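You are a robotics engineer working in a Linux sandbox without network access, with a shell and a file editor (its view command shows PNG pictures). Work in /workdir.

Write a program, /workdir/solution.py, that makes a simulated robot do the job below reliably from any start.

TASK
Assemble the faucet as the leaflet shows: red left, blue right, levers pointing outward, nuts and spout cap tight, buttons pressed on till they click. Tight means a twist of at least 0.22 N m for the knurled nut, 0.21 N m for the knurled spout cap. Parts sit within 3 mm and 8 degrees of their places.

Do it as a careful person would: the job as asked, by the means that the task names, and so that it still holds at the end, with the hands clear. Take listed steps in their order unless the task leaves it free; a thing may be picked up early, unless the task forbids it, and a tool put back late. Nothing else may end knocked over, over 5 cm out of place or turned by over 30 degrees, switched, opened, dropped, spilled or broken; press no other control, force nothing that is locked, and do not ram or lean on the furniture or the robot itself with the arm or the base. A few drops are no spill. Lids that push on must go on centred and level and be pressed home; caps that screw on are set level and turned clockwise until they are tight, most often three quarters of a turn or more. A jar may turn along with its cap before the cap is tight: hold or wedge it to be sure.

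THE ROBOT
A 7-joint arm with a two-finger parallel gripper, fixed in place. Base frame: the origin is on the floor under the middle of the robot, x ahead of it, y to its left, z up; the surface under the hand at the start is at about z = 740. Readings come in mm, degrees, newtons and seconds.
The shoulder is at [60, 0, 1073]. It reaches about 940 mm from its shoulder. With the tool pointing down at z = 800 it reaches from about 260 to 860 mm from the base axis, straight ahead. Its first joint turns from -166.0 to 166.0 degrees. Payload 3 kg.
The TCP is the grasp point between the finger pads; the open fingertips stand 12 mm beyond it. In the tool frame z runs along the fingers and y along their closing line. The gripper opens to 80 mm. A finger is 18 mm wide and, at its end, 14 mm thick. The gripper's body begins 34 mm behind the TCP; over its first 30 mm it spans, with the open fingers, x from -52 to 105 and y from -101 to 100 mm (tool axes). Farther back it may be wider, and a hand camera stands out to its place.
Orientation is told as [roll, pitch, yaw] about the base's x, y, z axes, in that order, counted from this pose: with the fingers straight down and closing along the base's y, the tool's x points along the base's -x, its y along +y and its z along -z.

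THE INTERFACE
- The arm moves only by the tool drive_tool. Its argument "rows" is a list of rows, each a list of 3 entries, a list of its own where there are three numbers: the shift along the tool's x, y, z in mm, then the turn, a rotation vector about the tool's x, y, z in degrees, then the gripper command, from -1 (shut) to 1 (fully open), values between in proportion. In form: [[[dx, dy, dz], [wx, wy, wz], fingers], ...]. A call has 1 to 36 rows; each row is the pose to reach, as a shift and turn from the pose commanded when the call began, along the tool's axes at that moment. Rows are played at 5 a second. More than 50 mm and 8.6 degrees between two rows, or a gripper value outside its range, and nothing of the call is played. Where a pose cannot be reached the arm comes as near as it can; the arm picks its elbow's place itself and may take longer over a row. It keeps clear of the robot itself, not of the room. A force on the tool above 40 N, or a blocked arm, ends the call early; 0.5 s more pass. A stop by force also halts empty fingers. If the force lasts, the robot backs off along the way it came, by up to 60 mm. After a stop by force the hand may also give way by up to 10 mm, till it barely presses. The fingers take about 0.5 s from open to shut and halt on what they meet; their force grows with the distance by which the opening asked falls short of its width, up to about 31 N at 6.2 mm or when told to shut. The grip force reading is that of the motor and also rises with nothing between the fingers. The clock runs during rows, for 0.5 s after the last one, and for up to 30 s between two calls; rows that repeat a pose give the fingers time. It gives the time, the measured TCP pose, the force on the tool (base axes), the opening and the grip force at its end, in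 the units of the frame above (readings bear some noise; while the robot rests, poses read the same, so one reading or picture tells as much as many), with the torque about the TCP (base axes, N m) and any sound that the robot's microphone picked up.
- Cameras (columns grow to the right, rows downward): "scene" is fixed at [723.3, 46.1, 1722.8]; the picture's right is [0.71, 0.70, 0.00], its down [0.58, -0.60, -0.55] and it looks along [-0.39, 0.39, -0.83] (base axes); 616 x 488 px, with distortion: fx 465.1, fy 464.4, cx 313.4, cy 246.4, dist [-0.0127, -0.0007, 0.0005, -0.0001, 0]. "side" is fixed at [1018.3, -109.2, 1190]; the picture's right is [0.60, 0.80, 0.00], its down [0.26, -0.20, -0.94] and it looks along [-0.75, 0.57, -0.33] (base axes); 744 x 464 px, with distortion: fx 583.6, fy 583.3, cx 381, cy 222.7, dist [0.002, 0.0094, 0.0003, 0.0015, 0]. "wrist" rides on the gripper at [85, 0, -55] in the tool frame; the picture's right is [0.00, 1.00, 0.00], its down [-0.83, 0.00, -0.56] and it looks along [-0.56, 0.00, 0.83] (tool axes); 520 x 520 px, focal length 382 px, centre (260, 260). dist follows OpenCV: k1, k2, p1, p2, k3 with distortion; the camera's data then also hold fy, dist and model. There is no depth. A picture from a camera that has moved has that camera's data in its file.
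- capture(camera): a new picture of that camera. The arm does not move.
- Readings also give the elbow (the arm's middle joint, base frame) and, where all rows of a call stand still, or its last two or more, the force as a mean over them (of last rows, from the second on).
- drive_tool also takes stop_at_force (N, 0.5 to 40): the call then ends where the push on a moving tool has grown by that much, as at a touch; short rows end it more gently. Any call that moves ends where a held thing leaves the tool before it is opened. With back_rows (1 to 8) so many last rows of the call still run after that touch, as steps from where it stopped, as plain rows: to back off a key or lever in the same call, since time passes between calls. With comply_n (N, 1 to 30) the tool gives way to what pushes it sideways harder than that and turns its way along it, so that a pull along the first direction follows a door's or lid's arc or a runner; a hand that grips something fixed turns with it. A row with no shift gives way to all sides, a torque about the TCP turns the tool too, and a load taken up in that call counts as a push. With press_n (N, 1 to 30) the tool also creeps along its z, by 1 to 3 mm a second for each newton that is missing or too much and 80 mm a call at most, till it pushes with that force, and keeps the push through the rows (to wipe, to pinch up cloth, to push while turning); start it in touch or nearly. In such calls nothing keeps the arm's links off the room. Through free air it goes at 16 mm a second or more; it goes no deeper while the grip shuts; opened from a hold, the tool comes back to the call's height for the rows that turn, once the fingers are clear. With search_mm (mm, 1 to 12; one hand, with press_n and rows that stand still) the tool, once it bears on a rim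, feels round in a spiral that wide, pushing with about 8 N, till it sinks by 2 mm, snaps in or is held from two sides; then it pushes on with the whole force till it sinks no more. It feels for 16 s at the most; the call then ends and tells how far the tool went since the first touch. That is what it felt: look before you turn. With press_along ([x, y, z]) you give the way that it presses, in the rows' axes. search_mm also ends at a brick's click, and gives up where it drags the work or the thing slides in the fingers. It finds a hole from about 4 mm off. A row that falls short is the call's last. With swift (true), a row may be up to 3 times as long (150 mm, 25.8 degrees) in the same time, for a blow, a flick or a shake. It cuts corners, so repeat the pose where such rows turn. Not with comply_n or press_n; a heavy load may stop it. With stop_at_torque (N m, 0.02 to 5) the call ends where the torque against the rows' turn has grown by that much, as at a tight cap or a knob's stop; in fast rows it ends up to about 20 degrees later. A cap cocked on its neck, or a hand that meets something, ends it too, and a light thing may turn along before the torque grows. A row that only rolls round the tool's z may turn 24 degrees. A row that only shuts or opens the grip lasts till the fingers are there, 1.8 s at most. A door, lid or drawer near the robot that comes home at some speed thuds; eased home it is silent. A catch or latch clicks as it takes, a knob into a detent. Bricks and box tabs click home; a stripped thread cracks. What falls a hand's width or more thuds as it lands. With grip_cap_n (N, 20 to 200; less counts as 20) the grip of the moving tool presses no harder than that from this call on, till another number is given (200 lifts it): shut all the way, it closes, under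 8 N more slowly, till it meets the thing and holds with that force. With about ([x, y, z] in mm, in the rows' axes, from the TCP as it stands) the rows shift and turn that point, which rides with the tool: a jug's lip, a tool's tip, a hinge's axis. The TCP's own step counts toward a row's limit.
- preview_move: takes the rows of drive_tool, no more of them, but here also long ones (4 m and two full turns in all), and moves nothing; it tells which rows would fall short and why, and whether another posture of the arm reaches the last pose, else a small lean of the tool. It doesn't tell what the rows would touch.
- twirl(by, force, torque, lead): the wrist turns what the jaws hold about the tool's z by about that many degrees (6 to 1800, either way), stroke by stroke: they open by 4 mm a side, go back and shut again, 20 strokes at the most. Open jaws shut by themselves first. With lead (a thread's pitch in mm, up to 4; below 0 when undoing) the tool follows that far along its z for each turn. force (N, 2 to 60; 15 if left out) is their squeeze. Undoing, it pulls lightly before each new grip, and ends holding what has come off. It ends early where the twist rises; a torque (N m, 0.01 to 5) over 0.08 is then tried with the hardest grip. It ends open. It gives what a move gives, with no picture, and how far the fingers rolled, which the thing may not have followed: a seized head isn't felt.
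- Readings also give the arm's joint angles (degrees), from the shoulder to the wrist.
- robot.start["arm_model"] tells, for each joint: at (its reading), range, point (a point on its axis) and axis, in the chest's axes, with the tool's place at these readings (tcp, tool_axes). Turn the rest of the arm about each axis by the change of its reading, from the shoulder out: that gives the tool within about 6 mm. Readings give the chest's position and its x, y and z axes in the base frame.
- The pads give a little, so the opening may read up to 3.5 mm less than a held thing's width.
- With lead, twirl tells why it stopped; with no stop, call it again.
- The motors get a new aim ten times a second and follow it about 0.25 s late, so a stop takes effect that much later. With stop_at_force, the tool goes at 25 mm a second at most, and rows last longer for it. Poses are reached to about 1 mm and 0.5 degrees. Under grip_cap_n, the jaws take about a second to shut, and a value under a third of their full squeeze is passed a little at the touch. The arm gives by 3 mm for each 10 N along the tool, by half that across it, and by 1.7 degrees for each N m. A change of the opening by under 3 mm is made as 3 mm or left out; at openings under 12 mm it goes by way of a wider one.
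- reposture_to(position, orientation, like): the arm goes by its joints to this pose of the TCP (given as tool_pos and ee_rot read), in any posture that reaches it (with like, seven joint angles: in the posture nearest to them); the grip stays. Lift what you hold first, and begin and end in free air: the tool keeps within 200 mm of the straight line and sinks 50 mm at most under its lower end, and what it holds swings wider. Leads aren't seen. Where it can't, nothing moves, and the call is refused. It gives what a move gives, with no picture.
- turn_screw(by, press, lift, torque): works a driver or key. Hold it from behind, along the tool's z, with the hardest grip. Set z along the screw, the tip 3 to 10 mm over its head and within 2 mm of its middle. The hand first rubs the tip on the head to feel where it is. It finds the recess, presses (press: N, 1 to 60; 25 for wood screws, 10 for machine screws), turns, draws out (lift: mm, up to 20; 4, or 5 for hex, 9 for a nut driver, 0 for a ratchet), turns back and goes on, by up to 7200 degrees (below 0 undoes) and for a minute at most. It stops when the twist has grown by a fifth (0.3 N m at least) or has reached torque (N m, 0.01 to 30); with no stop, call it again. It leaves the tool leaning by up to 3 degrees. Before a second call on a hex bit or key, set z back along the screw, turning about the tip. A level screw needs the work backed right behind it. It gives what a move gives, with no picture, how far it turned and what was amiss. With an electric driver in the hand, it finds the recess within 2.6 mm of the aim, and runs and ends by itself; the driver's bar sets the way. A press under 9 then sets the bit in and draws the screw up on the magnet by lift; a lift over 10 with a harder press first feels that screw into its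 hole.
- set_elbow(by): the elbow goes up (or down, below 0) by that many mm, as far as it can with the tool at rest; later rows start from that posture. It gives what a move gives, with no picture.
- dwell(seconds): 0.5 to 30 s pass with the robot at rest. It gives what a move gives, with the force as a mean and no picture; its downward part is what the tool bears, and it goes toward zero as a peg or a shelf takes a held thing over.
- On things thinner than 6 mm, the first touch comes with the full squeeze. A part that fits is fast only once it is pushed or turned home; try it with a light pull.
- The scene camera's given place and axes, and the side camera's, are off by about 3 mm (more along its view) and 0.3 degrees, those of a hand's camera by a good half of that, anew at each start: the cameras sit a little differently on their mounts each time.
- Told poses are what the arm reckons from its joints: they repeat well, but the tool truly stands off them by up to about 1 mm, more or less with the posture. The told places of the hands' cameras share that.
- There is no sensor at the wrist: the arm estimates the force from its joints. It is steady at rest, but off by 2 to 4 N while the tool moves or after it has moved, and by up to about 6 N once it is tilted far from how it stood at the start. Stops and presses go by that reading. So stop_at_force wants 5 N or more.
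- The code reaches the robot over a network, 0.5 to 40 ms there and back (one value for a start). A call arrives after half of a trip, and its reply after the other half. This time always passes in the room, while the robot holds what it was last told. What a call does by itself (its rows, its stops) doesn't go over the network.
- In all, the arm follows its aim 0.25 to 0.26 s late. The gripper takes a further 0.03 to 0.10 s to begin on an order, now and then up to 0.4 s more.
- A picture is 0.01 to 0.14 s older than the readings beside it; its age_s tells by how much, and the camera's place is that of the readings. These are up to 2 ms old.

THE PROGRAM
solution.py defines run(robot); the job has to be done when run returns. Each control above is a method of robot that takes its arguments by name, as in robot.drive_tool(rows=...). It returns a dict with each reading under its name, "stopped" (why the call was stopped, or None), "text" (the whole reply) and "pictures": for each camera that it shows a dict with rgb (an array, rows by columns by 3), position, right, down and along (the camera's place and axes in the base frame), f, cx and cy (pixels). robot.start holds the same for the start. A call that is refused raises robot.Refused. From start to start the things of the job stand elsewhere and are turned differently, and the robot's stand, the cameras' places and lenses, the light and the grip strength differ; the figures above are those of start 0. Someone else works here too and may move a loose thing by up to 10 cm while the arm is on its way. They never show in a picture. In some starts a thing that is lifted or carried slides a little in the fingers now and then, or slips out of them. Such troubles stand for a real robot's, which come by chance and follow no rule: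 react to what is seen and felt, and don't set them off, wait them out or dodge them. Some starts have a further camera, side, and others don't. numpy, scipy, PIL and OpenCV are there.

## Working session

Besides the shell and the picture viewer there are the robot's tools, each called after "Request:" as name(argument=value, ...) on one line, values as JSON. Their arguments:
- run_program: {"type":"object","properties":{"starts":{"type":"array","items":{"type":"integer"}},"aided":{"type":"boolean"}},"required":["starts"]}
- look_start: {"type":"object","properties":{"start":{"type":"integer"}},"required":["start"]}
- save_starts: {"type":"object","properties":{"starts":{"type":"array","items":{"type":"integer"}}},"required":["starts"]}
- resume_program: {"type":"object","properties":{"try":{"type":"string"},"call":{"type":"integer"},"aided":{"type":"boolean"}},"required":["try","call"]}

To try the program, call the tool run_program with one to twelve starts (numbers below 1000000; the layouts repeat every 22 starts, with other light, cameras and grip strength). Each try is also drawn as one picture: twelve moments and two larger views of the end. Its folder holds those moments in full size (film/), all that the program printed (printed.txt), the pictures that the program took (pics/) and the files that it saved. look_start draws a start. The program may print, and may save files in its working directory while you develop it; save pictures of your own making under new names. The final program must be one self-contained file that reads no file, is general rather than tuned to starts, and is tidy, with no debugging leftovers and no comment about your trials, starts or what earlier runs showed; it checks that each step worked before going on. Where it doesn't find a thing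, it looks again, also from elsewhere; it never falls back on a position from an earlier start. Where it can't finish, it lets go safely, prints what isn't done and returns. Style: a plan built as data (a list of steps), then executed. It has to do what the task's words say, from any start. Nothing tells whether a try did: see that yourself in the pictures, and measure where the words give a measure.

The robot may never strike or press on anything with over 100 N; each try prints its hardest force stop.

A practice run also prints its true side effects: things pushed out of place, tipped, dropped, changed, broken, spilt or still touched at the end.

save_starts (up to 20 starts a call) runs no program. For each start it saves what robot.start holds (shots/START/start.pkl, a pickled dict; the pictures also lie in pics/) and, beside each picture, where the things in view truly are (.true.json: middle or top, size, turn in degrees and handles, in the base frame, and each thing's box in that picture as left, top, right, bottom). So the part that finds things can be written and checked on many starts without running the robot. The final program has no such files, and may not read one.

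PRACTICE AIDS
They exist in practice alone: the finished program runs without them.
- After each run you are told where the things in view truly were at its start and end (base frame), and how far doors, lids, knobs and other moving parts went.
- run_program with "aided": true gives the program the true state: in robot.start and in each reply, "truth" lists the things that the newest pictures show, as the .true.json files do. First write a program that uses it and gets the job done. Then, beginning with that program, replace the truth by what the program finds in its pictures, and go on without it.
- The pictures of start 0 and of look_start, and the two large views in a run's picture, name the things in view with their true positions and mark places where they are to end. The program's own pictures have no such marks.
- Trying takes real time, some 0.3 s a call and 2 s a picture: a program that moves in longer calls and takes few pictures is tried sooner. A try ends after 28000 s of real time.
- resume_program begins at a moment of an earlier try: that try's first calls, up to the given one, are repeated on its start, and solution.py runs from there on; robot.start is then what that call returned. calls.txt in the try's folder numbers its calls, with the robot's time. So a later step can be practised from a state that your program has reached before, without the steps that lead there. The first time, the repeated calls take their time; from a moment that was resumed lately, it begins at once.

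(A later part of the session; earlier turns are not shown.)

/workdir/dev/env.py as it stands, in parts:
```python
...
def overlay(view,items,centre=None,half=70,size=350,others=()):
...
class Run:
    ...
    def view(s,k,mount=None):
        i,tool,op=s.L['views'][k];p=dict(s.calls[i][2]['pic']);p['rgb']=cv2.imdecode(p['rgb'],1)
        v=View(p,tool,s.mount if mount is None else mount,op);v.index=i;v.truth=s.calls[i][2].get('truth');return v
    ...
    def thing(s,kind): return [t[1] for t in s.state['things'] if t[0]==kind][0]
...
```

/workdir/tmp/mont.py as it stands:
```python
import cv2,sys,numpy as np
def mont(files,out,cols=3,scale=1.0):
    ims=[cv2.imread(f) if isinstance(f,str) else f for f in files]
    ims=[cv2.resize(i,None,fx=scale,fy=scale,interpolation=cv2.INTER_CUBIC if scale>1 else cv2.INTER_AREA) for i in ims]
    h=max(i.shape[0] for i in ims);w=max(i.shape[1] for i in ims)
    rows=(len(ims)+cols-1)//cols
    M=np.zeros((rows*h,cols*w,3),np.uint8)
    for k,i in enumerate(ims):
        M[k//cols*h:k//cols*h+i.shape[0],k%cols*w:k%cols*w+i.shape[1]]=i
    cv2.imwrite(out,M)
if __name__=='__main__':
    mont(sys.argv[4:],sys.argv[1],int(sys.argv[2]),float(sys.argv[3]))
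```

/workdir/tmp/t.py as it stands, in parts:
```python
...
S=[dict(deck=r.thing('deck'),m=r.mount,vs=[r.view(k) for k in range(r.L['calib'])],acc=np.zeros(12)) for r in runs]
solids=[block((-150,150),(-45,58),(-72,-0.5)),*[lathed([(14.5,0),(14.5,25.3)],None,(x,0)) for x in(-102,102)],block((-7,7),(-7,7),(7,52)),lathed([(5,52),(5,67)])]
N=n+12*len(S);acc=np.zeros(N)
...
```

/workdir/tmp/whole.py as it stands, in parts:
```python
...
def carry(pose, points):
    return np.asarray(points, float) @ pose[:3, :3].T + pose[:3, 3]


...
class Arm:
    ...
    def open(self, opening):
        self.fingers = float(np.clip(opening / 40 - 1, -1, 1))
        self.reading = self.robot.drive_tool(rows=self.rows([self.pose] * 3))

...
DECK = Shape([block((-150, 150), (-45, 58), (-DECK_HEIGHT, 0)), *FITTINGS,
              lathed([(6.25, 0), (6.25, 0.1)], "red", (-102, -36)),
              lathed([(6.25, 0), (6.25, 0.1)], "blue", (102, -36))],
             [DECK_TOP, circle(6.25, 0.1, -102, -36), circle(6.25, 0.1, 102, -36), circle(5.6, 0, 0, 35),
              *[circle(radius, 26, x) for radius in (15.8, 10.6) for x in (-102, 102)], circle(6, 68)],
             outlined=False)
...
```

```bash
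cd /workdir && sed -i 's/(14.5,25.3)/(14.5,23)/' tmp/t.py && python3 tmp/t.py 2>&1 | grep -v "^front\|^back\|^left\|^right\|^dot" && cat > tmp/t2.py <<'E'
exec(open('/workdir/dev/env.py').read())
r=Run('011_start5');D=r.thing('deck');ims=[]
for k,x in((1,-102),(4,-102),(6,102)):
    v=r.view(k);ims.append(overlay(v,[],carry(D,[x,0,20]),half=50,size=300))
r=Run('012_start60');D=r.thing('deck')
for k,x in((1,-102),(4,-102),(6,102)):
    v=r.view(k);ims.append(overlay(v,[(DECK,D)],carry(D,[x,0,20]),half=50,size=300))
mont(ims,'tmp/a.png',6,1)
E
python3 tmp/t2.py
```

```text
hole [ 5.45  0.03 -0.13 34.98] w 0.94 mad 0.27
outL [  15.38   25.82 -102.07   -0.07] w 0.55 mad 0.3
outR [ 15.37  25.98 101.89  -0.06] w 0.65 mad 0.28
inL [  10.53   24.39 -102.      0.  ] w 0.61 mad 0.35
inR [ 10.53  24.39 102.    -0.  ] w 0.69 mad 0.4
top [ 5.91 67.9  -0.05 -0.11] w 0.51 mad 0.41
flange [15.97  6.79 -0.09 -0.13] w 0.9 mad 0.31
5 [414.16 413.51 811.83] [-45.08   0.05  -0.03] [-0.11  1.02  0.91] [-0.08  0.29  0.01] was [-0.06  1.36  1.63] [-0.02  0.27  0.01]
47 [413.9  484.18 812.05] [-45.05  -0.03  -0.01] [-1.75  0.91 -2.05] [-0.28  0.22  0.07] was [-1.44  1.47 -1.62] [-0.18  0.14  0.06]
60 [555.87 414.49 812.41] [-45.01  -0.     0.03] [-0.07 -0.1  -2.27] [ 0.24 -0.03  0.05] was [ 0.03 -0.34 -0.88] [ 0.2  -0.06  0.04]
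1 [378.18 449.3  812.33] [-44.96  -0.04   0.01] [ 1.77 -0.49  0.07] [ 0.01  0.1  -0.03] was [ 1.71 -0.52  0.61] [ 0.01  0.11 -0.01]
50 [585.24  -0.3  812.33] [-90.03  -0.01   0.06] [-0.32 -0.26  3.65] [-0.24  0.01  0.03] was [-0.21 -0.05  4.35] [-0.2  -0.02  0.05]
46 [484.51 413.7  812.21] [-44.97   0.01   0.02] [-0.02  0.97 -3.03] [-0.01  0.01  0.08] was [ 0.16  0.76 -2.02] [-0.07 -0.04  0.08]
```

View /workdir/tmp/a.png

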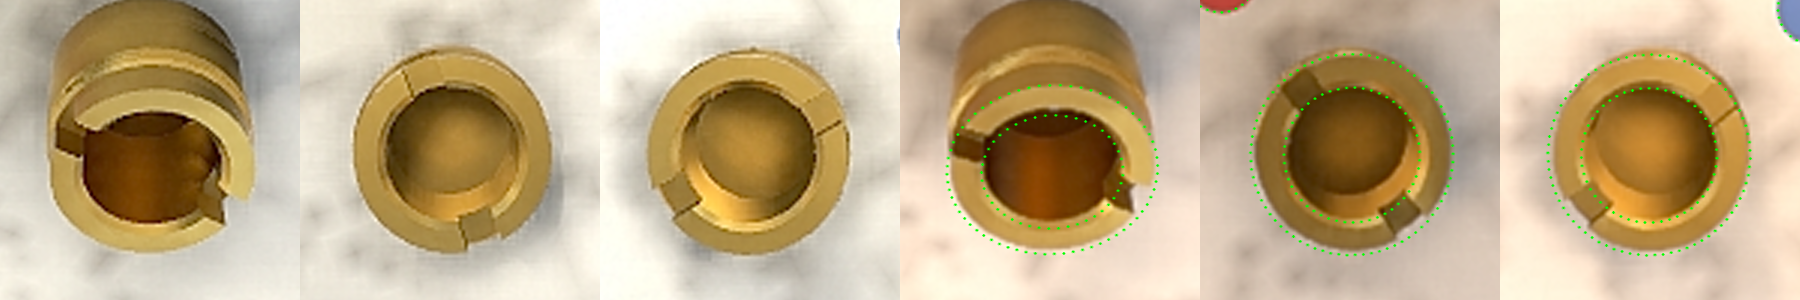

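```bash
cd /workdir && grep -h -i "spin\|twirl\|dwell\|tight\|snap\|press" runs/00[789]_start0/printed.txt | cut -c1-230 | tail -32; grep -h -A14 "def screw\|for k in range(1[0-9]*):" runs/00[78]_start0/solution.py | cut -c1-260 | tail -24
```

```text
spin 166.7 [352.3, 535.0, 842.3] [0.0, 40.1, -70.4] F [-0.5, 1.2, 1.9] T [0.12, -0.15, -0.21] op 40.0 31.3  
spin 185.8 [352.2, 534.7, 843.2] [-0.3, 40.2, -70.3] F [-1.3, 1.0, 3.6] T [0.1, -0.17, -0.23] op 40.5 30.6  
spin 205.2 [352.2, 535.0, 842.4] [-0.1, 40.3, -69.7] F [-2.1, 1.2, 4.5] T [0.02, -0.1, -0.22] op 39.6 30.8  
spin 224.7 [352.1, 535.1, 842.3] [0.3, 40.4, -70.0] F [-2.0, 0.3, 3.0] T [0.04, -0.23, -0.3] op 40.2 30.9  
spin 243.9 [352.0, 535.2, 843.1] [0.1, 39.7, -70.0] F [0.2, 1.5, 2.1] T [0.0, -0.18, -0.22] op 40.4 31.7  
spin 263.0 [352.0, 535.1, 842.5] [0.4, 39.9, -70.1] F [-3.4, 0.3, 3.9] T [0.01, -0.25, -0.19] op 39.6 31.0  
spin 282.9 [352.3, 534.9, 842.6] [-0.2, 40.3, -69.9] F [1.1, 2.3, 3.6] T [-0.07, -0.05, -0.15] op 40.4 30.9  
spin 302.8 [352.3, 534.7, 843.0] [-0.2, 39.9, -70.1] F [-1.5, 2.9, 4.1] T [0.02, -0.13, -0.32] op 40.4 31.1  
spin 319.3 [352.2, 535.2, 842.5] [0.3, 40.2, -69.9] F [-1.2, 3.5, -1.8] T [0.08, -0.1, -0.22] op 39.4 30.6  
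spin 334.7 [352.1, 535.6, 842.6] [-0.7, 40.0, -70.6] F [-0.3, 0.3, -0.7] T [0.03, -0.25, -0.19] op 40.2 30.8  
spin 349.6 [352.4, 534.1, 842.2] [0.1, 40.1, -69.6] F [0.6, -1.5, 0.1] T [-0.03, -0.04, 0.01] op 40.6 31.5  
spin 360.1 [351.4, 534.5, 842.9] [-0.4, 40.2, 29.1] F [-0.7, -0.6, -0.4] T [0.36, 0.27, -0.06] op 39.6 30.2 stopped in row 2: the torque grew by the amount asked; the commanded p 
dwell 361.7 [351.4, 534.6, 842.9] [-0.5, 40.3, 29.4] F [-0.8, 0.2, -0.2] T [0.2, 0.34, 0.1] op 39.4 30.2  
spin 362.8 [351.4, 534.6, 842.9] [-0.4, 40.3, 27.6] F [-0.1, 0.6, 0.0] T [0.09, 0.25, 0.85] op 39.4 29.6  
spin 363.9 [352.2, 534.7, 843.2] [-0.4, 40.3, 24.3] F [1.6, 1.1, 0.6] T [0.11, 0.23, 0.72] op 39.8 30.4  
spin 365.1 [352.7, 535.1, 843.2] [-0.1, 40.3, 21.4] F [1.9, 2.6, -0.3] T [-0.11, 0.12, 0.79] op 40.0 30.9  
spin 366.2 [352.0, 534.9, 843.0] [-0.1, 40.3, 18.2] F [0.2, 1.6, -0.7] T [0.21, -0.04, 0.51] op 40.4 30.9  
spin 367.4 [352.7, 535.1, 843.3] [0.0, 40.1, 15.3] F [0.5, 1.6, 0.5] T [0.14, -0.18, 0.37] op 40.5 32.0  
press10 458.1 [352.1, 534.5, 900.6] [0.0, -0.1, 89.8] F [-0.2, -4.2, 9.5] T [-0.2, 0.03, 0.05] op 17.4 30.7  {'heard': 'snap'}
press15 460.2 [352.1, 534.5, 900.6] [-0.1, -0.1, 89.8] F [-0.7, -5.7, 13.6] T [-0.2, 0.06, 0.04] op 17.4 30.9  
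press20 462.3 [352.1, 534.6, 900.6] [-0.1, -0.2, 89.8] F [-2.0, -8.2, 19.9] T [-0.18, 0.08, 0.03] op 17.4 30.7  
twirl 585.2 [250.4, 534.9, 883.4] [-0.6, 0.2, -70.0] F [0.1, 0.3, 0.5] T [-0.07, -0.06, -0.07] op 44.7 0.2  {'fingers rolled': 1060.0, 'strokes': 7}
twirl 632.3 [250.5, 535.0, 882.1] [0.1, 0.6, 27.7] F [0.1, 0.3, 0.8] T [0.03, 0.0, -0.05] op 44.5 0.1 the twist at the wrist rose to the torque asked for {'fingers rolled': 437.0, 'strokes': 5}
```

```bash
cd /workdir; ls; ls src dev; wc -l src/*; cat src/a_base.py src/b_hand.py
```

```text
dev
pics
runs
shots
solution.py
src
start0
tmp
dev:
build.py
efit.py
env.py
lib0.py
meas.py
t_detect.py
tail.py
truth.py
x_survey.py

src:
a_base.py
b_hand.py
c_view.py
d_shapes.py
e_match.py
e_parts.py
f_room.py
g_move.py
h_survey.py
  115 src/a_base.py
  166 src/b_hand.py
  110 src/c_view.py
  176 src/d_shapes.py
  121 src/e_match.py
  105 src/e_parts.py
   57 src/f_room.py
   83 src/g_move.py
   61 src/h_survey.py
  994 total
"""Assembles the vanity faucet in the order of its leaflet.

Lengths are in mm, angles in degrees. A pose is a 4 x 4 matrix in the base frame. The deck's frame
has its origin at the foot of the middle shank, x towards the blue valve, y towards the leaflet. A
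part's frame has its origin in the middle of its underside, z along its bore, and x along its lever,
keys or tube.
"""
from collections import namedtuple
from functools import cached_property

import cv2
import numpy as np
from scipy.spatial import ConvexHull
from scipy.spatial.transform import Rotation

UP = np.array([0.0, 0.0, 1.0])
TABLE_Z = 740.0
DECK_HEIGHT = 72.0
VALVE_X = {"left": -102.0, "middle": 0.0, "right": 102.0}


class Trouble(Exception):
    """One attempt at a step went wrong."""


# ------------------------------------------------------------------------------------ geometry

def unit(v):
    v = np.asarray(v, float)
    return v / (np.linalg.norm(v, axis=-1, keepdims=True) + 1e-12)


def ramp(value, low, high):
    return np.clip((value - low) / (high - low), 0, 1)


def wrap(angle, middle=0.0):
    return (angle - middle + 180.0) % 360.0 - 180.0 + middle


def bearing(v):
    return np.degrees(np.arctan2(v[1], v[0]))


def towards(angle):
    return np.array([np.cos(np.radians(angle)), np.sin(np.radians(angle)), 0.0])


def frame(origin=(0, 0, 0), yaw=0.0, pitch=0.0, roll=0.0):
    pose = np.eye(4)
    pose[:3, :3] = Rotation.from_euler("ZYX", [yaw, pitch, roll], degrees=True).as_matrix()
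    pose[:3, 3] = origin
    return pose


FINGERS_DOWN = np.diag([-1.0, 1.0, -1.0, 1.0])


def tool_frame(origin, yaw, pitch=0.0, roll=0.0):
    """With a pitch above zero the hand leans towards its yaw and the camera rises over the TCP."""
    return frame(origin, yaw, pitch, roll) @ FINGERS_DOWN


def tool_angles(pose):
    return Rotation.from_matrix((pose @ FINGERS_DOWN)[:3, :3]).as_euler("ZYX", degrees=True)


def inverse(pose):
    result = np.eye(4)
    result[:3, :3] = pose[:3, :3].T
    result[:3, 3] = -pose[:3, :3].T @ pose[:3, 3]
    return result


def carry(pose, points):
    return np.asarray(points, float) @ pose[:3, :3].T + pose[:3, 3]


def shifted(pose, shift):
    result = pose.copy()
    result[:3, 3] += shift
    return result


def turned(pose, rotvec, about):
    motion = np.eye(4)
    motion[:3, :3] = Rotation.from_rotvec(rotvec, degrees=True).as_matrix()
    motion[:3, 3] = about - motion[:3, :3] @ about
    return motion @ pose


def nudged(pose, twist):
    motion = np.eye(4)
    motion[:3, :3] = Rotation.from_rotvec(twist[3:], degrees=True).as_matrix()
    motion[:3, 3] = twist[:3]
    return pose @ motion


def difference(start, end):
    """Shift and rotation vector from one pose to another, in the axes of the first."""
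    step = inverse(start) @ end
    return step[:3, 3], Rotation.from_matrix(step[:3, :3]).as_rotvec(degrees=True)


def tilt_of(pose):
    return np.degrees(np.arccos(np.clip(pose[2, 2], -1, 1)))


def lattice(*axes):
    return np.stack(np.meshgrid(*axes, indexing="ij"), -1).reshape(-1, len(axes)).astype(float)


def span(half, step):
    count = int(half // step)
    return np.arange(-count, count + 1) * float(step)
# ------------------------------------------------------------------------------- hand and arm

CAMERA_MOUNT = np.array([[0.0, -0.82708, -0.56208, 85.0],
                         [1.0, 0.0, 0.0, 0.0],
                         [0.0, -0.56208, 0.82708, -55.0],
                         [0.0, 0.0, 0.0, 1.0]])
CAMERA_SLANT = 34.2
FINGER_TIP = 12.0
FINGER_HALF_WIDTH = 9.0
PALM = 34.5
BODY_BOXES = [((-21, 21), (-96, 96), (-42, -PALM)), ((-27, 27), (-102, 102), (-62, -42)),
              ((-33, 33), (-104, 104), (-104, -62)), ((-53, -30), (-19, 19), (-86, -43)),
              ((72, 115), (-17, 17), (-90, -48)), ((30, 80), (-8, 8), (-104, -68)),
              ((-52, 52), (-52, 52), (-240, -104))]


def finger_boxes(opening):
    """Each box is its ranges along the tool's x, y and z."""
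    half = opening / 2
    boxes = [((-9, 9), (half, half + 14.5), (-7, FINGER_TIP)),
             ((-10, 10), (half + 7, half + 21), (-17, -7)),
             ((-11, 11), (half + 10, half + 27), (-PALM, -17))]
    return boxes + [(x, (-y[1], -y[0]), z) for x, y, z in boxes]


def box_skin(boxes, step):
    skins = []
    for box in boxes:
        points = lattice(*[np.linspace(a, b, int(np.ceil((b - a) / step)) + 1) for a, b in box])
        low, high = np.array(box, float).T
        skins.append(points[((points == low) | (points == high)).any(1)])
    return np.vstack(skins)


BODY_SKIN = np.vstack([box_skin(BODY_BOXES[:1], 9), box_skin(BODY_BOXES[1:-1], 16),
                       box_skin(BODY_BOXES[-1:], 35)])
UPPER_ARM, FOREARM, FOREARM_KINK, WRIST_OFFSET, HAND_LENGTH = 326.6, 392.8, 12.1, 88.0, 207.0

MAST = np.array([-160.0, 170.0])
FELL_SHORT = "it fell short of its aim"

Posture = namedtuple("Posture", "wrist forearm hinge stretch roll bend twist")


def hand_points(poses, opening):
    skin = np.vstack([box_skin(finger_boxes(opening), 5), BODY_SKIN])
    return skin @ poses[:, :3, :3].transpose(0, 2, 1) + poses[:, None, :3, 3]


def posture_for(shoulder, poses):
    """How the arm stands, with its elbow up, at each of the poses."""
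    def dot(a, b):
        return (a * b).sum(-1)

    def square_to(v, axis):
        return unit(v - dot(v, axis)[:, None] * axis)

    along = poses[:, :3, 2]
    flange = poses[:, :3, 3] - HAND_LENGTH * along
    offset = square_to(unit((flange - shoulder) * [1, 1, 0]) + 0.3 * UP, along)
    for _ in range(6):
        wrist = flange - WRIST_OFFSET * offset
        stretch, line = np.linalg.norm(wrist - shoulder, axis=1), unit(wrist - shoulder)
        cosine = (stretch ** 2 + FOREARM ** 2 - UPPER_ARM ** 2) / (2 * stretch * FOREARM)
        dip = np.arccos(np.clip(cosine, -1, 1))[:, None] + np.radians(FOREARM_KINK)
        forearm = np.cos(dip) * line - np.sin(dip) * square_to(UP, line)
        offset = square_to(forearm, along)
    hinge = unit(np.cross(forearm, along))
    roll = np.arccos(np.clip(dot(hinge, unit(np.cross(UP, line))), -1, 1))
    bend = np.arccos(np.clip(dot(forearm, along), -1, 1))
    twist = np.arctan2(dot(offset, poses[:, :3, 1]), -dot(offset, poses[:, :3, 0]))
    return Posture(wrist, forearm, hinge, stretch, np.degrees(roll), np.degrees(bend),
                   wrap(np.degrees(twist), -45))


def line_between(start, end, step, turn=7.5):
    shift, rotvec = difference(start, end)
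    count = max(1, int(np.ceil(np.linalg.norm(shift) / step)), int(np.ceil(np.linalg.norm(rotvec) / turn)))
    return [nudged(start, np.append(shift, rotvec) * k / count) for k in range(1, count + 1)]


class Arm:
    """The robot's controls, in poses of the base frame."""

    def __init__(self, robot):
        self.robot, self.reading = robot, robot.start
        self.shoulder = np.add(robot.start["chest position"], robot.start["arm_model"]["point"][1])
        self.mount = CAMERA_MOUNT
        self.fingers = min(self.opening / 40 - 1, 1.0)

    @property
    def pose(self):
        roll, pitch, yaw = self.reading["ee_rot"]
        return tool_frame(self.reading["tool_pos"], yaw, pitch, roll)

    @property
    def opening(self):
        return self.reading["opening"]

    def strain(self, poses):
        """0 where the arm is at ease, 1 or more at the end of its reach or of a joint's range."""
        arm = posture_for(self.shoulder, poses)
        return (np.maximum((arm.stretch - 620) / 94, 0) ** 4 + np.maximum((330 - arm.stretch) / 90, 0) ** 2
                + np.maximum((40 - arm.bend) / 28, 0) ** 2 + np.maximum((arm.roll - 50) / 60, 0) ** 2
                + np.maximum((abs(arm.twist + 45) - 115) / 42, 0) ** 2
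                + np.maximum((290 - np.linalg.norm(arm.wrist[:, :2] - MAST, axis=1)) / 110, 0) ** 2)

    def link_balls(self, poses):
        """Middles of balls of 55 mm radius that cover the wrist and the forearm."""
        arm = posture_for(self.shoulder, poses)
        return np.stack([arm.wrist + side * arm.hinge - back * arm.forearm
                         for back, sides in ((0, 80), (60, 70), (120, 45), (180, 20), (240, 10))
                         for side in (-sides, 0, sides)], 1)

    def rows(self, path):
        here = self.pose
        return [[*(part.tolist() for part in difference(here, pose)), self.fingers] for pose in path]

    def can_follow(self, path):
        picked = np.unique(np.linspace(0, len(path) - 1, 36).round().astype(int))
        try:
            return "would fall short" not in self.robot.preview_move(rows=self.rows([path[k] for k in picked]))
        except self.robot.Refused:
            return False

    def follow(self, waypoints, step=45.0, turn=7.5, **options):
        """Goes through the waypoints. Tells why it was stopped, or None."""
        path = [self.pose]
        for waypoint in waypoints:
            path += line_between(path[-1], waypoint, step, turn)
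        for first in range(1, len(path), 22):
            shift, rotvec = difference(self.pose, path[first - 1])
            if np.linalg.norm(shift) > 4.5 or np.linalg.norm(rotvec) > 1.0 + 7.5 - turn:
                return FELL_SHORT
            self.reading = self.robot.drive_tool(rows=self.rows(path[first:first + 22]), **options)
            if self.reading["stopped"]:
                return self.reading["stopped"]
        shift, rotvec = difference(self.pose, path[-1])
        return FELL_SHORT if np.linalg.norm(shift) > 5 or np.linalg.norm(rotvec) > 2.5 else None

    def settle(self, pose):
        for _ in range(4):
            shift, rotvec = difference(self.pose, pose)
            if np.linalg.norm(shift) < 0.3 and np.linalg.norm(rotvec) < 0.25:
                return
            self.follow([pose, pose])

    def reposture(self, pose):
        yaw, pitch, roll = tool_angles(pose)
        try:
            self.reading = self.robot.reposture_to(position=pose[:3, 3].tolist(), orientation=[roll, pitch, yaw])
        except self.robot.Refused:
            return FELL_SHORT
        return self.reading["stopped"]

    def open(self, opening):
        self.fingers = float(np.clip(opening / 40 - 1, -1, 1))
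        self.reading = self.robot.drive_tool(rows=self.rows([self.pose] * 3))

    def photograph(self):
        self.reading = self.robot.dwell(seconds=0.5)
        picture = self.robot.capture(camera="wrist")["pictures"]["wrist"]
        return View(picture, self.pose, self.mount, self.opening)

    def fixed_view(self):
        return View(self.robot.capture(camera="scene")["pictures"]["scene"])
```

```bash
cd /workdir; cat src/c_view.py src/d_shapes.py
```

```text
# ------------------------------------------------------------------------------------ pictures

def sample(image, uv):
    """Bilinear look-up at pixel positions of any shape."""
    flat = uv.reshape(-1, 2).astype(np.float32)
    flat = np.vstack([flat, np.zeros((-len(flat) % 1024, 2), np.float32)]).reshape(-1, 1024, 2)
    values = cv2.remap(image, flat, None, cv2.INTER_LINEAR).reshape((-1,) + image.shape[2:])
    return values[:uv.size // 2].reshape(uv.shape[:-1] + image.shape[2:])


def edge_field(image, softness=0.035):
    """Direction of the edge at each pixel as a doubled-angle vector, of length 1 at a clear edge."""
    gx = cv2.Sobel(image, cv2.CV_32F, 1, 0, scale=1 / 8)
    gy = cv2.Sobel(image, cv2.CV_32F, 0, 1, scale=1 / 8)
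    xx, yy, xy = (gx * gx).mean(-1), (gy * gy).mean(-1), (gx * gy).mean(-1)
    return np.dstack([xx - yy, 2 * xy]) / (xx + yy + softness ** 2)[..., None]


class View:
    """A picture and the place it was taken from."""

    def __init__(self, picture, tool=None, mount=None, opening=80.0):
        self.picture, self.rgb = picture, np.asarray(picture["rgb"], np.uint8)
        self.focal = np.array([picture["f"], picture.get("fy", picture["f"])])
        self.centre = np.array([picture["cx"], picture["cy"]])
        self.tool, self.opening, self.covers = tool, opening, []
        if tool is None:
            self.pose = np.eye(4)
            self.pose[:3] = np.array([picture[k] for k in ("right", "down", "along", "position")]).T
        else:
            self.pose = tool @ mount

    @property
    def eye(self):
        return self.pose[:3, 3]

    def without(self, covers):
        """The same view, blind wherever one of these convex sets of points shows."""
        view = View(self.picture, self.tool, self.tool is not None and inverse(self.tool) @ self.pose, self.opening)
        view.covers = list(covers)
        return view

    def project(self, points):
        local = (points - self.eye) @ self.pose[:3, :3]
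        return self.centre + self.focal * local[..., :2] / np.maximum(local[..., 2:], 1.0)

    def on_plane(self, uv, z):
        flat = (np.asarray(uv, float) - self.centre) / self.focal
        ray = np.concatenate([flat, np.ones(flat.shape[:-1] + (1,))], -1) @ self.pose[:3, :3].T
        return self.eye + ray * (z - self.eye[2]) / np.minimum(ray[..., 2:], -1e-3)

    def pixel_size(self, point):
        return max((point - self.eye) @ self.pose[:3, 2], 1.0) / self.focal[0]

    def shows(self, points):
        return sample(self.unhidden, self.project(points)) > 0.99

    @cached_property
    def unhidden(self):
        """1 where the picture shows the room, 0 on the fingers and at its border."""
        mask = np.zeros(self.rgb.shape[:2], np.uint8)
        mask[3:-3, 3:-3] = 1
        fingers = [] if self.tool is None else finger_boxes(self.opening)
        for corners in [carry(self.tool, lattice(*box)) for box in fingers] + self.covers:
            hull = cv2.convexHull(np.clip(self.project(corners), -3e4, 3e4).round().astype(np.int32))
            cv2.fillConvexPoly(mask, hull, 0)
        return cv2.erode(mask, np.ones((5, 5), np.uint8)).astype(np.float32)

    @cached_property
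    def smooth(self):
        return cv2.GaussianBlur(self.rgb.astype(np.float32), (0, 0), 0.7)

    def masked(self, layers):
        """The layers where the room shows, and as a last layer where that is."""
        return np.dstack([layers, np.ones_like(self.unhidden)]) * self.unhidden[..., None]

    @cached_property
    def edges(self):
        return self.masked(edge_field(np.log(self.smooth + 20)))

    @cached_property
    def rough_edges(self):
        return cv2.GaussianBlur(self.edges, (0, 0), 1.0)

    @cached_property
    def busy(self):
        """How much stronger than wood grain the edges near each pixel are."""
        strength = np.linalg.norm(edge_field(np.log(self.smooth + 20), 0.08), axis=-1) * self.unhidden
        return cv2.blur(strength, (21, 21))

    @cached_property
    def colours(self):
        """How much each pixel looks like each material, from 0 to 1."""
        red, green, blue = np.moveaxis(np.log(self.smooth + 8), -1, 0)
        warm, yellow = red - green, green - blue
        maps = {"red": ramp(warm - yellow, 0.35, 0.65) * ramp(warm, 0.5, 0.7),
                "blue": ramp(blue - red, 0.35, 0.65),
                "brass": ramp(yellow - warm, 0.15, 0.35) * ramp(yellow, 0.35, 0.55),
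                "pale": ramp(-abs(red - blue), -0.5, -0.3) * ramp(self.smooth.min(-1), 60, 100)}
        return {name: self.masked(layer) for name, layer in maps.items()}

    def blobs(self, colour, smallest=3):
        """Middles and areas, in pixels, of the patches of one colour."""
        mask = (self.colours[colour][..., 0] > 0.5).astype(np.uint8)
        _, _, stats, middles = cv2.connectedComponentsWithStats(mask)
        keep = stats[1:, cv2.CC_STAT_AREA] >= smallest
        return middles[1:][keep], stats[1:, cv2.CC_STAT_AREA][keep]

    def share(self, colour, points):
        return float(sample(self.colours[colour], self.project(points))[..., 0].mean())


# -------------------------------------------------------------------------------------- shapes

def circle(radius, z, x=0.0, y=0.0):
    angles = np.radians(np.arange(0, 361, 10))
    return np.column_stack([x + radius * np.cos(angles), y + radius * np.sin(angles), 0 * angles + z])


def rectangle(x, y, z):
    return lattice(x, y, [z])[[0, 1, 3, 2, 0]]


def square(width, z):
    return rectangle((-width / 2, width / 2), (-width / 2, width / 2), z)


def spread(line, step):
    """Evenly spaced points on a polyline, and its direction at each."""
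    legs = np.diff(line, axis=0)
    marks = np.append(0, np.cumsum(np.linalg.norm(legs, axis=1)))
    count = max(int(marks[-1] / step), 4)
    wanted = (np.arange(count) + 0.5) * marks[-1] / count
    leg = np.searchsorted(marks, wanted) - 1
    directions = unit(legs[leg])
    return line[leg] + (wanted - marks[leg])[:, None] * directions, directions


class Solid:
    """A convex body, given by its corners."""

    def __init__(self, corners, colour=None):
        self.corners, self.colour = np.asarray(corners, float), colour
        self.low, self.high = self.corners.min(0), self.corners.max(0)
        self.middle = (self.low + self.high) / 2
        self.radius = np.linalg.norm(self.corners - self.middle, axis=1).max()

    @cached_property
    def faces(self):
        return np.unique(ConvexHull(self.corners).equations.round(4), axis=0)

    def distance(self, points):
        return (points @ self.faces[:, :3].T + self.faces[:, 3]).max(-1)

    def hides(self, eye, points):
        rays = unit(points - eye)
        hidden = np.linalg.norm(np.cross(rays, self.middle - eye), axis=1) < self.radius
        if hidden.any():
            offsets = self.faces[:, 3] + 0.3
            first = self.faces[:, :3] @ eye + offsets
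            last = points[hidden] @ self.faces[:, :3].T + offsets
            crossing = first / (first - last + 1e-9)
            enters = np.where(first > last, crossing, 0).max(1)
            leaves = np.where(first > last, 1, crossing).min(1)
            hidden[hidden] = enters < leaves
        return hidden

    def outline(self, eye):
        ahead = unit(self.middle - eye)
        across = np.linalg.svd(ahead[None])[2][1:]
        rays = self.corners - eye
        flat = 1000 * rays @ across.T / np.maximum(rays @ ahead, 1.0)[:, None]
        order = cv2.convexHull(flat.astype(np.float32), returnPoints=False)[:, 0]
        return self.corners[np.append(order, order[0])]


def lathed(profile, colour=None, at=(0, 0)):
    return Solid(np.vstack([circle(radius, z, *at) for radius, z in profile]), colour)


def block(x, y, z, colour=None):
    return Solid(lattice(x, y, z), colour)


def pipe(start, end, start_radius, end_radius, colour=None):
    """A cone with rounded ends, between two points (x, z) in the part's middle plane."""
    ball = np.vstack([circle(np.cos(a), np.sin(a))[:-1:2] for a in np.radians(span(90, 22.5))])
    ends = [np.array([x, 0, z]) + radius * ball[:, [0, 2, 1]]
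            for (x, z), radius in ((start, start_radius), (end, end_radius))]
    return Solid(np.vstack(ends), colour)


Sketch = namedtuple("Sketch", "points tangents weight paints")


class Shape:
    """Convex solids, and lines on their faces that show as edges."""

    def __init__(self, solids, lines=(), outlined=True):
        self.solids, self.lines, self.outlined = list(solids), list(lines), outlined
        self.corners = np.vstack([solid.corners for solid in self.solids])
        self.middle = (self.corners.min(0) + self.corners.max(0)) / 2
        self.radius = np.linalg.norm(self.corners - self.middle, axis=1).max()

    def hides(self, pose, eye, points, but=None):
        eye, points = carry(inverse(pose), eye), carry(inverse(pose), points)
        hidden = np.zeros(len(points), bool)
        if (np.linalg.norm(np.cross(unit(points - eye), self.middle - eye), axis=1) < self.radius).any():
            for solid in self.solids:
                if solid is not but:
                    hidden |= solid.hides(eye, points)
        return hidden

    def sketch(self, pose, view, step, others=()):
        """The edges and coloured spots that a view should show; others are things in the way."""
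        def in_sight(points, but=None):
            hidden = self.hides(pose, view.eye, points, but)
            for other in others:
                hidden |= other.shape.hides(other.pose, view.eye, points)
            return ~hidden

        eye = carry(inverse(pose), view.eye)
        outlines = [spread(solid.outline(eye), step) for solid in self.solids]
        edges = [spread(line, step) for line in self.lines] + (outlines if self.outlined else [])
        points = carry(pose, np.vstack([edge[0] for edge in edges]))
        tangents = np.vstack([edge[1] for edge in edges]) @ pose[:3, :3].T
        own = ~self.hides(pose, view.eye, points)
        seen = in_sight(points)
        paints = []
        for solid, (rim, _) in zip(self.solids, outlines):
            if solid.colour:
                spots = carry(pose, rim[::2] + 0.35 * (solid.middle - rim[::2]))
                paints.append((solid.colour, spots[in_sight(spots, solid)]))
        return Sketch(points[seen], tangents[seen], 1 / max(own.sum(), 1), paints)


def cartridge_shape(colour):
    keys = [block(x, (-2, 2), (19, 23)) for x in ((-15, -9), (9, 15))]
    return Shape([lathed([(10, 0), (10, 30)], colour), lathed([(6.25, 30), (6.25, 52)], "brass"),
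                  block((-4, 4), (-4, 4), (52, 72)), lathed([(3, 72), (3, 80)]), *keys],
                 [circle(10, 30), circle(6.25, 52), square(8, 72), circle(3, 80)])


def button_shape(colour):
    return Shape([lathed([(9.5, 0), (9.5, 9.7), (6.5, 11.2), (2, 12)], colour)])


SPOUT_TUBE = [(14, 22), (36, 30), (77, 51), (93, 52), (102, 47), (106, 33)]
LEVER_HUB = lathed([(13.5, 0), (13.5, 16.7), (12.15, 18)])
SPOUT_HUB = lathed([(18.5, 0), (18.5, 44.6), (17.1, 46)])
SHAPES = {
    "ring": Shape([lathed([(27, 0), (27, 7.6), (25.6, 9)])], [circle(25.6, 9), circle(16.33, 9)]),
    "nut": Shape([lathed([(20.3, 0), (20.3, 19), (19.2, 20)], "brass")],
                 [circle(19.2, 20), circle(7, 20)]),
    "bell": Shape([lathed([(24.3, 0), (24.3, 24), (22.5, 32), (18.5, 40), (12.65, 47)])],
                  [circle(12.65, 47), circle(6.86, 47)]),
    "lever": Shape([LEVER_HUB, pipe((14, 11), (24, 11), 3.5, 3.5), pipe((27, 11), (53, 11), 4.2, 5.5, "pale")],
                   [circle(12.15, 18), square(8.2, 18)]),
    "red cartridge": cartridge_shape("red"),
    "blue cartridge": cartridge_shape("blue"),
    "red button": button_shape("red"),
    "blue button": button_shape("blue"),
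    "cap": Shape([lathed([(15, 0), (15, 13), (12.5, 16.5), (8, 19), (2, 20)])]),
    "rod": Shape([lathed([(2.5, 0), (2.5, 69)]), lathed([(4.5, 69), (7, 74), (7, 83), (4.5, 88)])],
                 [circle(4.5, 88)]),
    "spout": Shape([SPOUT_HUB, lathed([(20.5, 0), (20.5, 4)]), lathed([(7.5, 30.5), (7.5, 40.5)], at=(-35, 0)),
                    *[pipe(a, b, 8.5, 8.5) for a, b in zip(SPOUT_TUBE, SPOUT_TUBE[1:])]],
                   [circle(17.1, 46), square(14.5, 46), circle(7.5, 40.5, -35), circle(5, 40.5, -35)]),
}
DECK_TOP = rectangle((-150, 150), (-45, 58), 0)
FITTINGS = [*[lathed([(15.8, 0), (15.8, 26)], "brass", (x, 0)) for x in (-102, 102)],
            lathed([(15.8, 0), (15.8, 7)]), block((-7, 7), (-7, 7), (7, 52), "brass"), lathed([(6, 52), (6, 68)])]
DECK_FROM_AFAR = Shape([block((-150, 150), (-45, 58), (-1, 0), "pale"), *FITTINGS], [DECK_TOP], outlined=False)
DECK = Shape([block((-150, 150), (-45, 58), (-DECK_HEIGHT, 0)), *FITTINGS,
              lathed([(6.25, 0), (6.25, 0.1)], "red", (-102, -36)),
              lathed([(6.25, 0), (6.25, 0.1)], "blue", (102, -36))],
             [DECK_TOP, circle(6.25, 0.1, -102, -36), circle(6.25, 0.1, 102, -36), circle(5.6, 0, 0, 35),
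              *[circle(radius, 26, x) for radius in (15.8, 10.6) for x in (-102, 102)], circle(6, 68)],
             outlined=False)
TRAY = Shape([block((-50, 141), (-25, 99), (0, 6)), block((-14, 14), (-14, 14), (6, 45)),
              block((-50, 54), (43, 89), (6, 18.5)), block((94, 106), (44, 56), (6, 35))],
             [circle(10.5, 18.5, -25.5, 65), circle(10.5, 18.5, 29.5, 65), circle(3.5, 45)])
LEAFLET = Shape([Solid([(x, y, z) for x in (-209, 209) for y, z in ((0, 0), (135, 272), (270, 0))], "pale")],
                [np.array([[-209, 0, 0], [209, 0, 0], [209, 135, 272], [-209, 135, 272], [-209, 0, 0]], float)],
                outlined=False)
SHAPES.update(deck=DECK, tray=TRAY, leaflet=LEAFLET)
```

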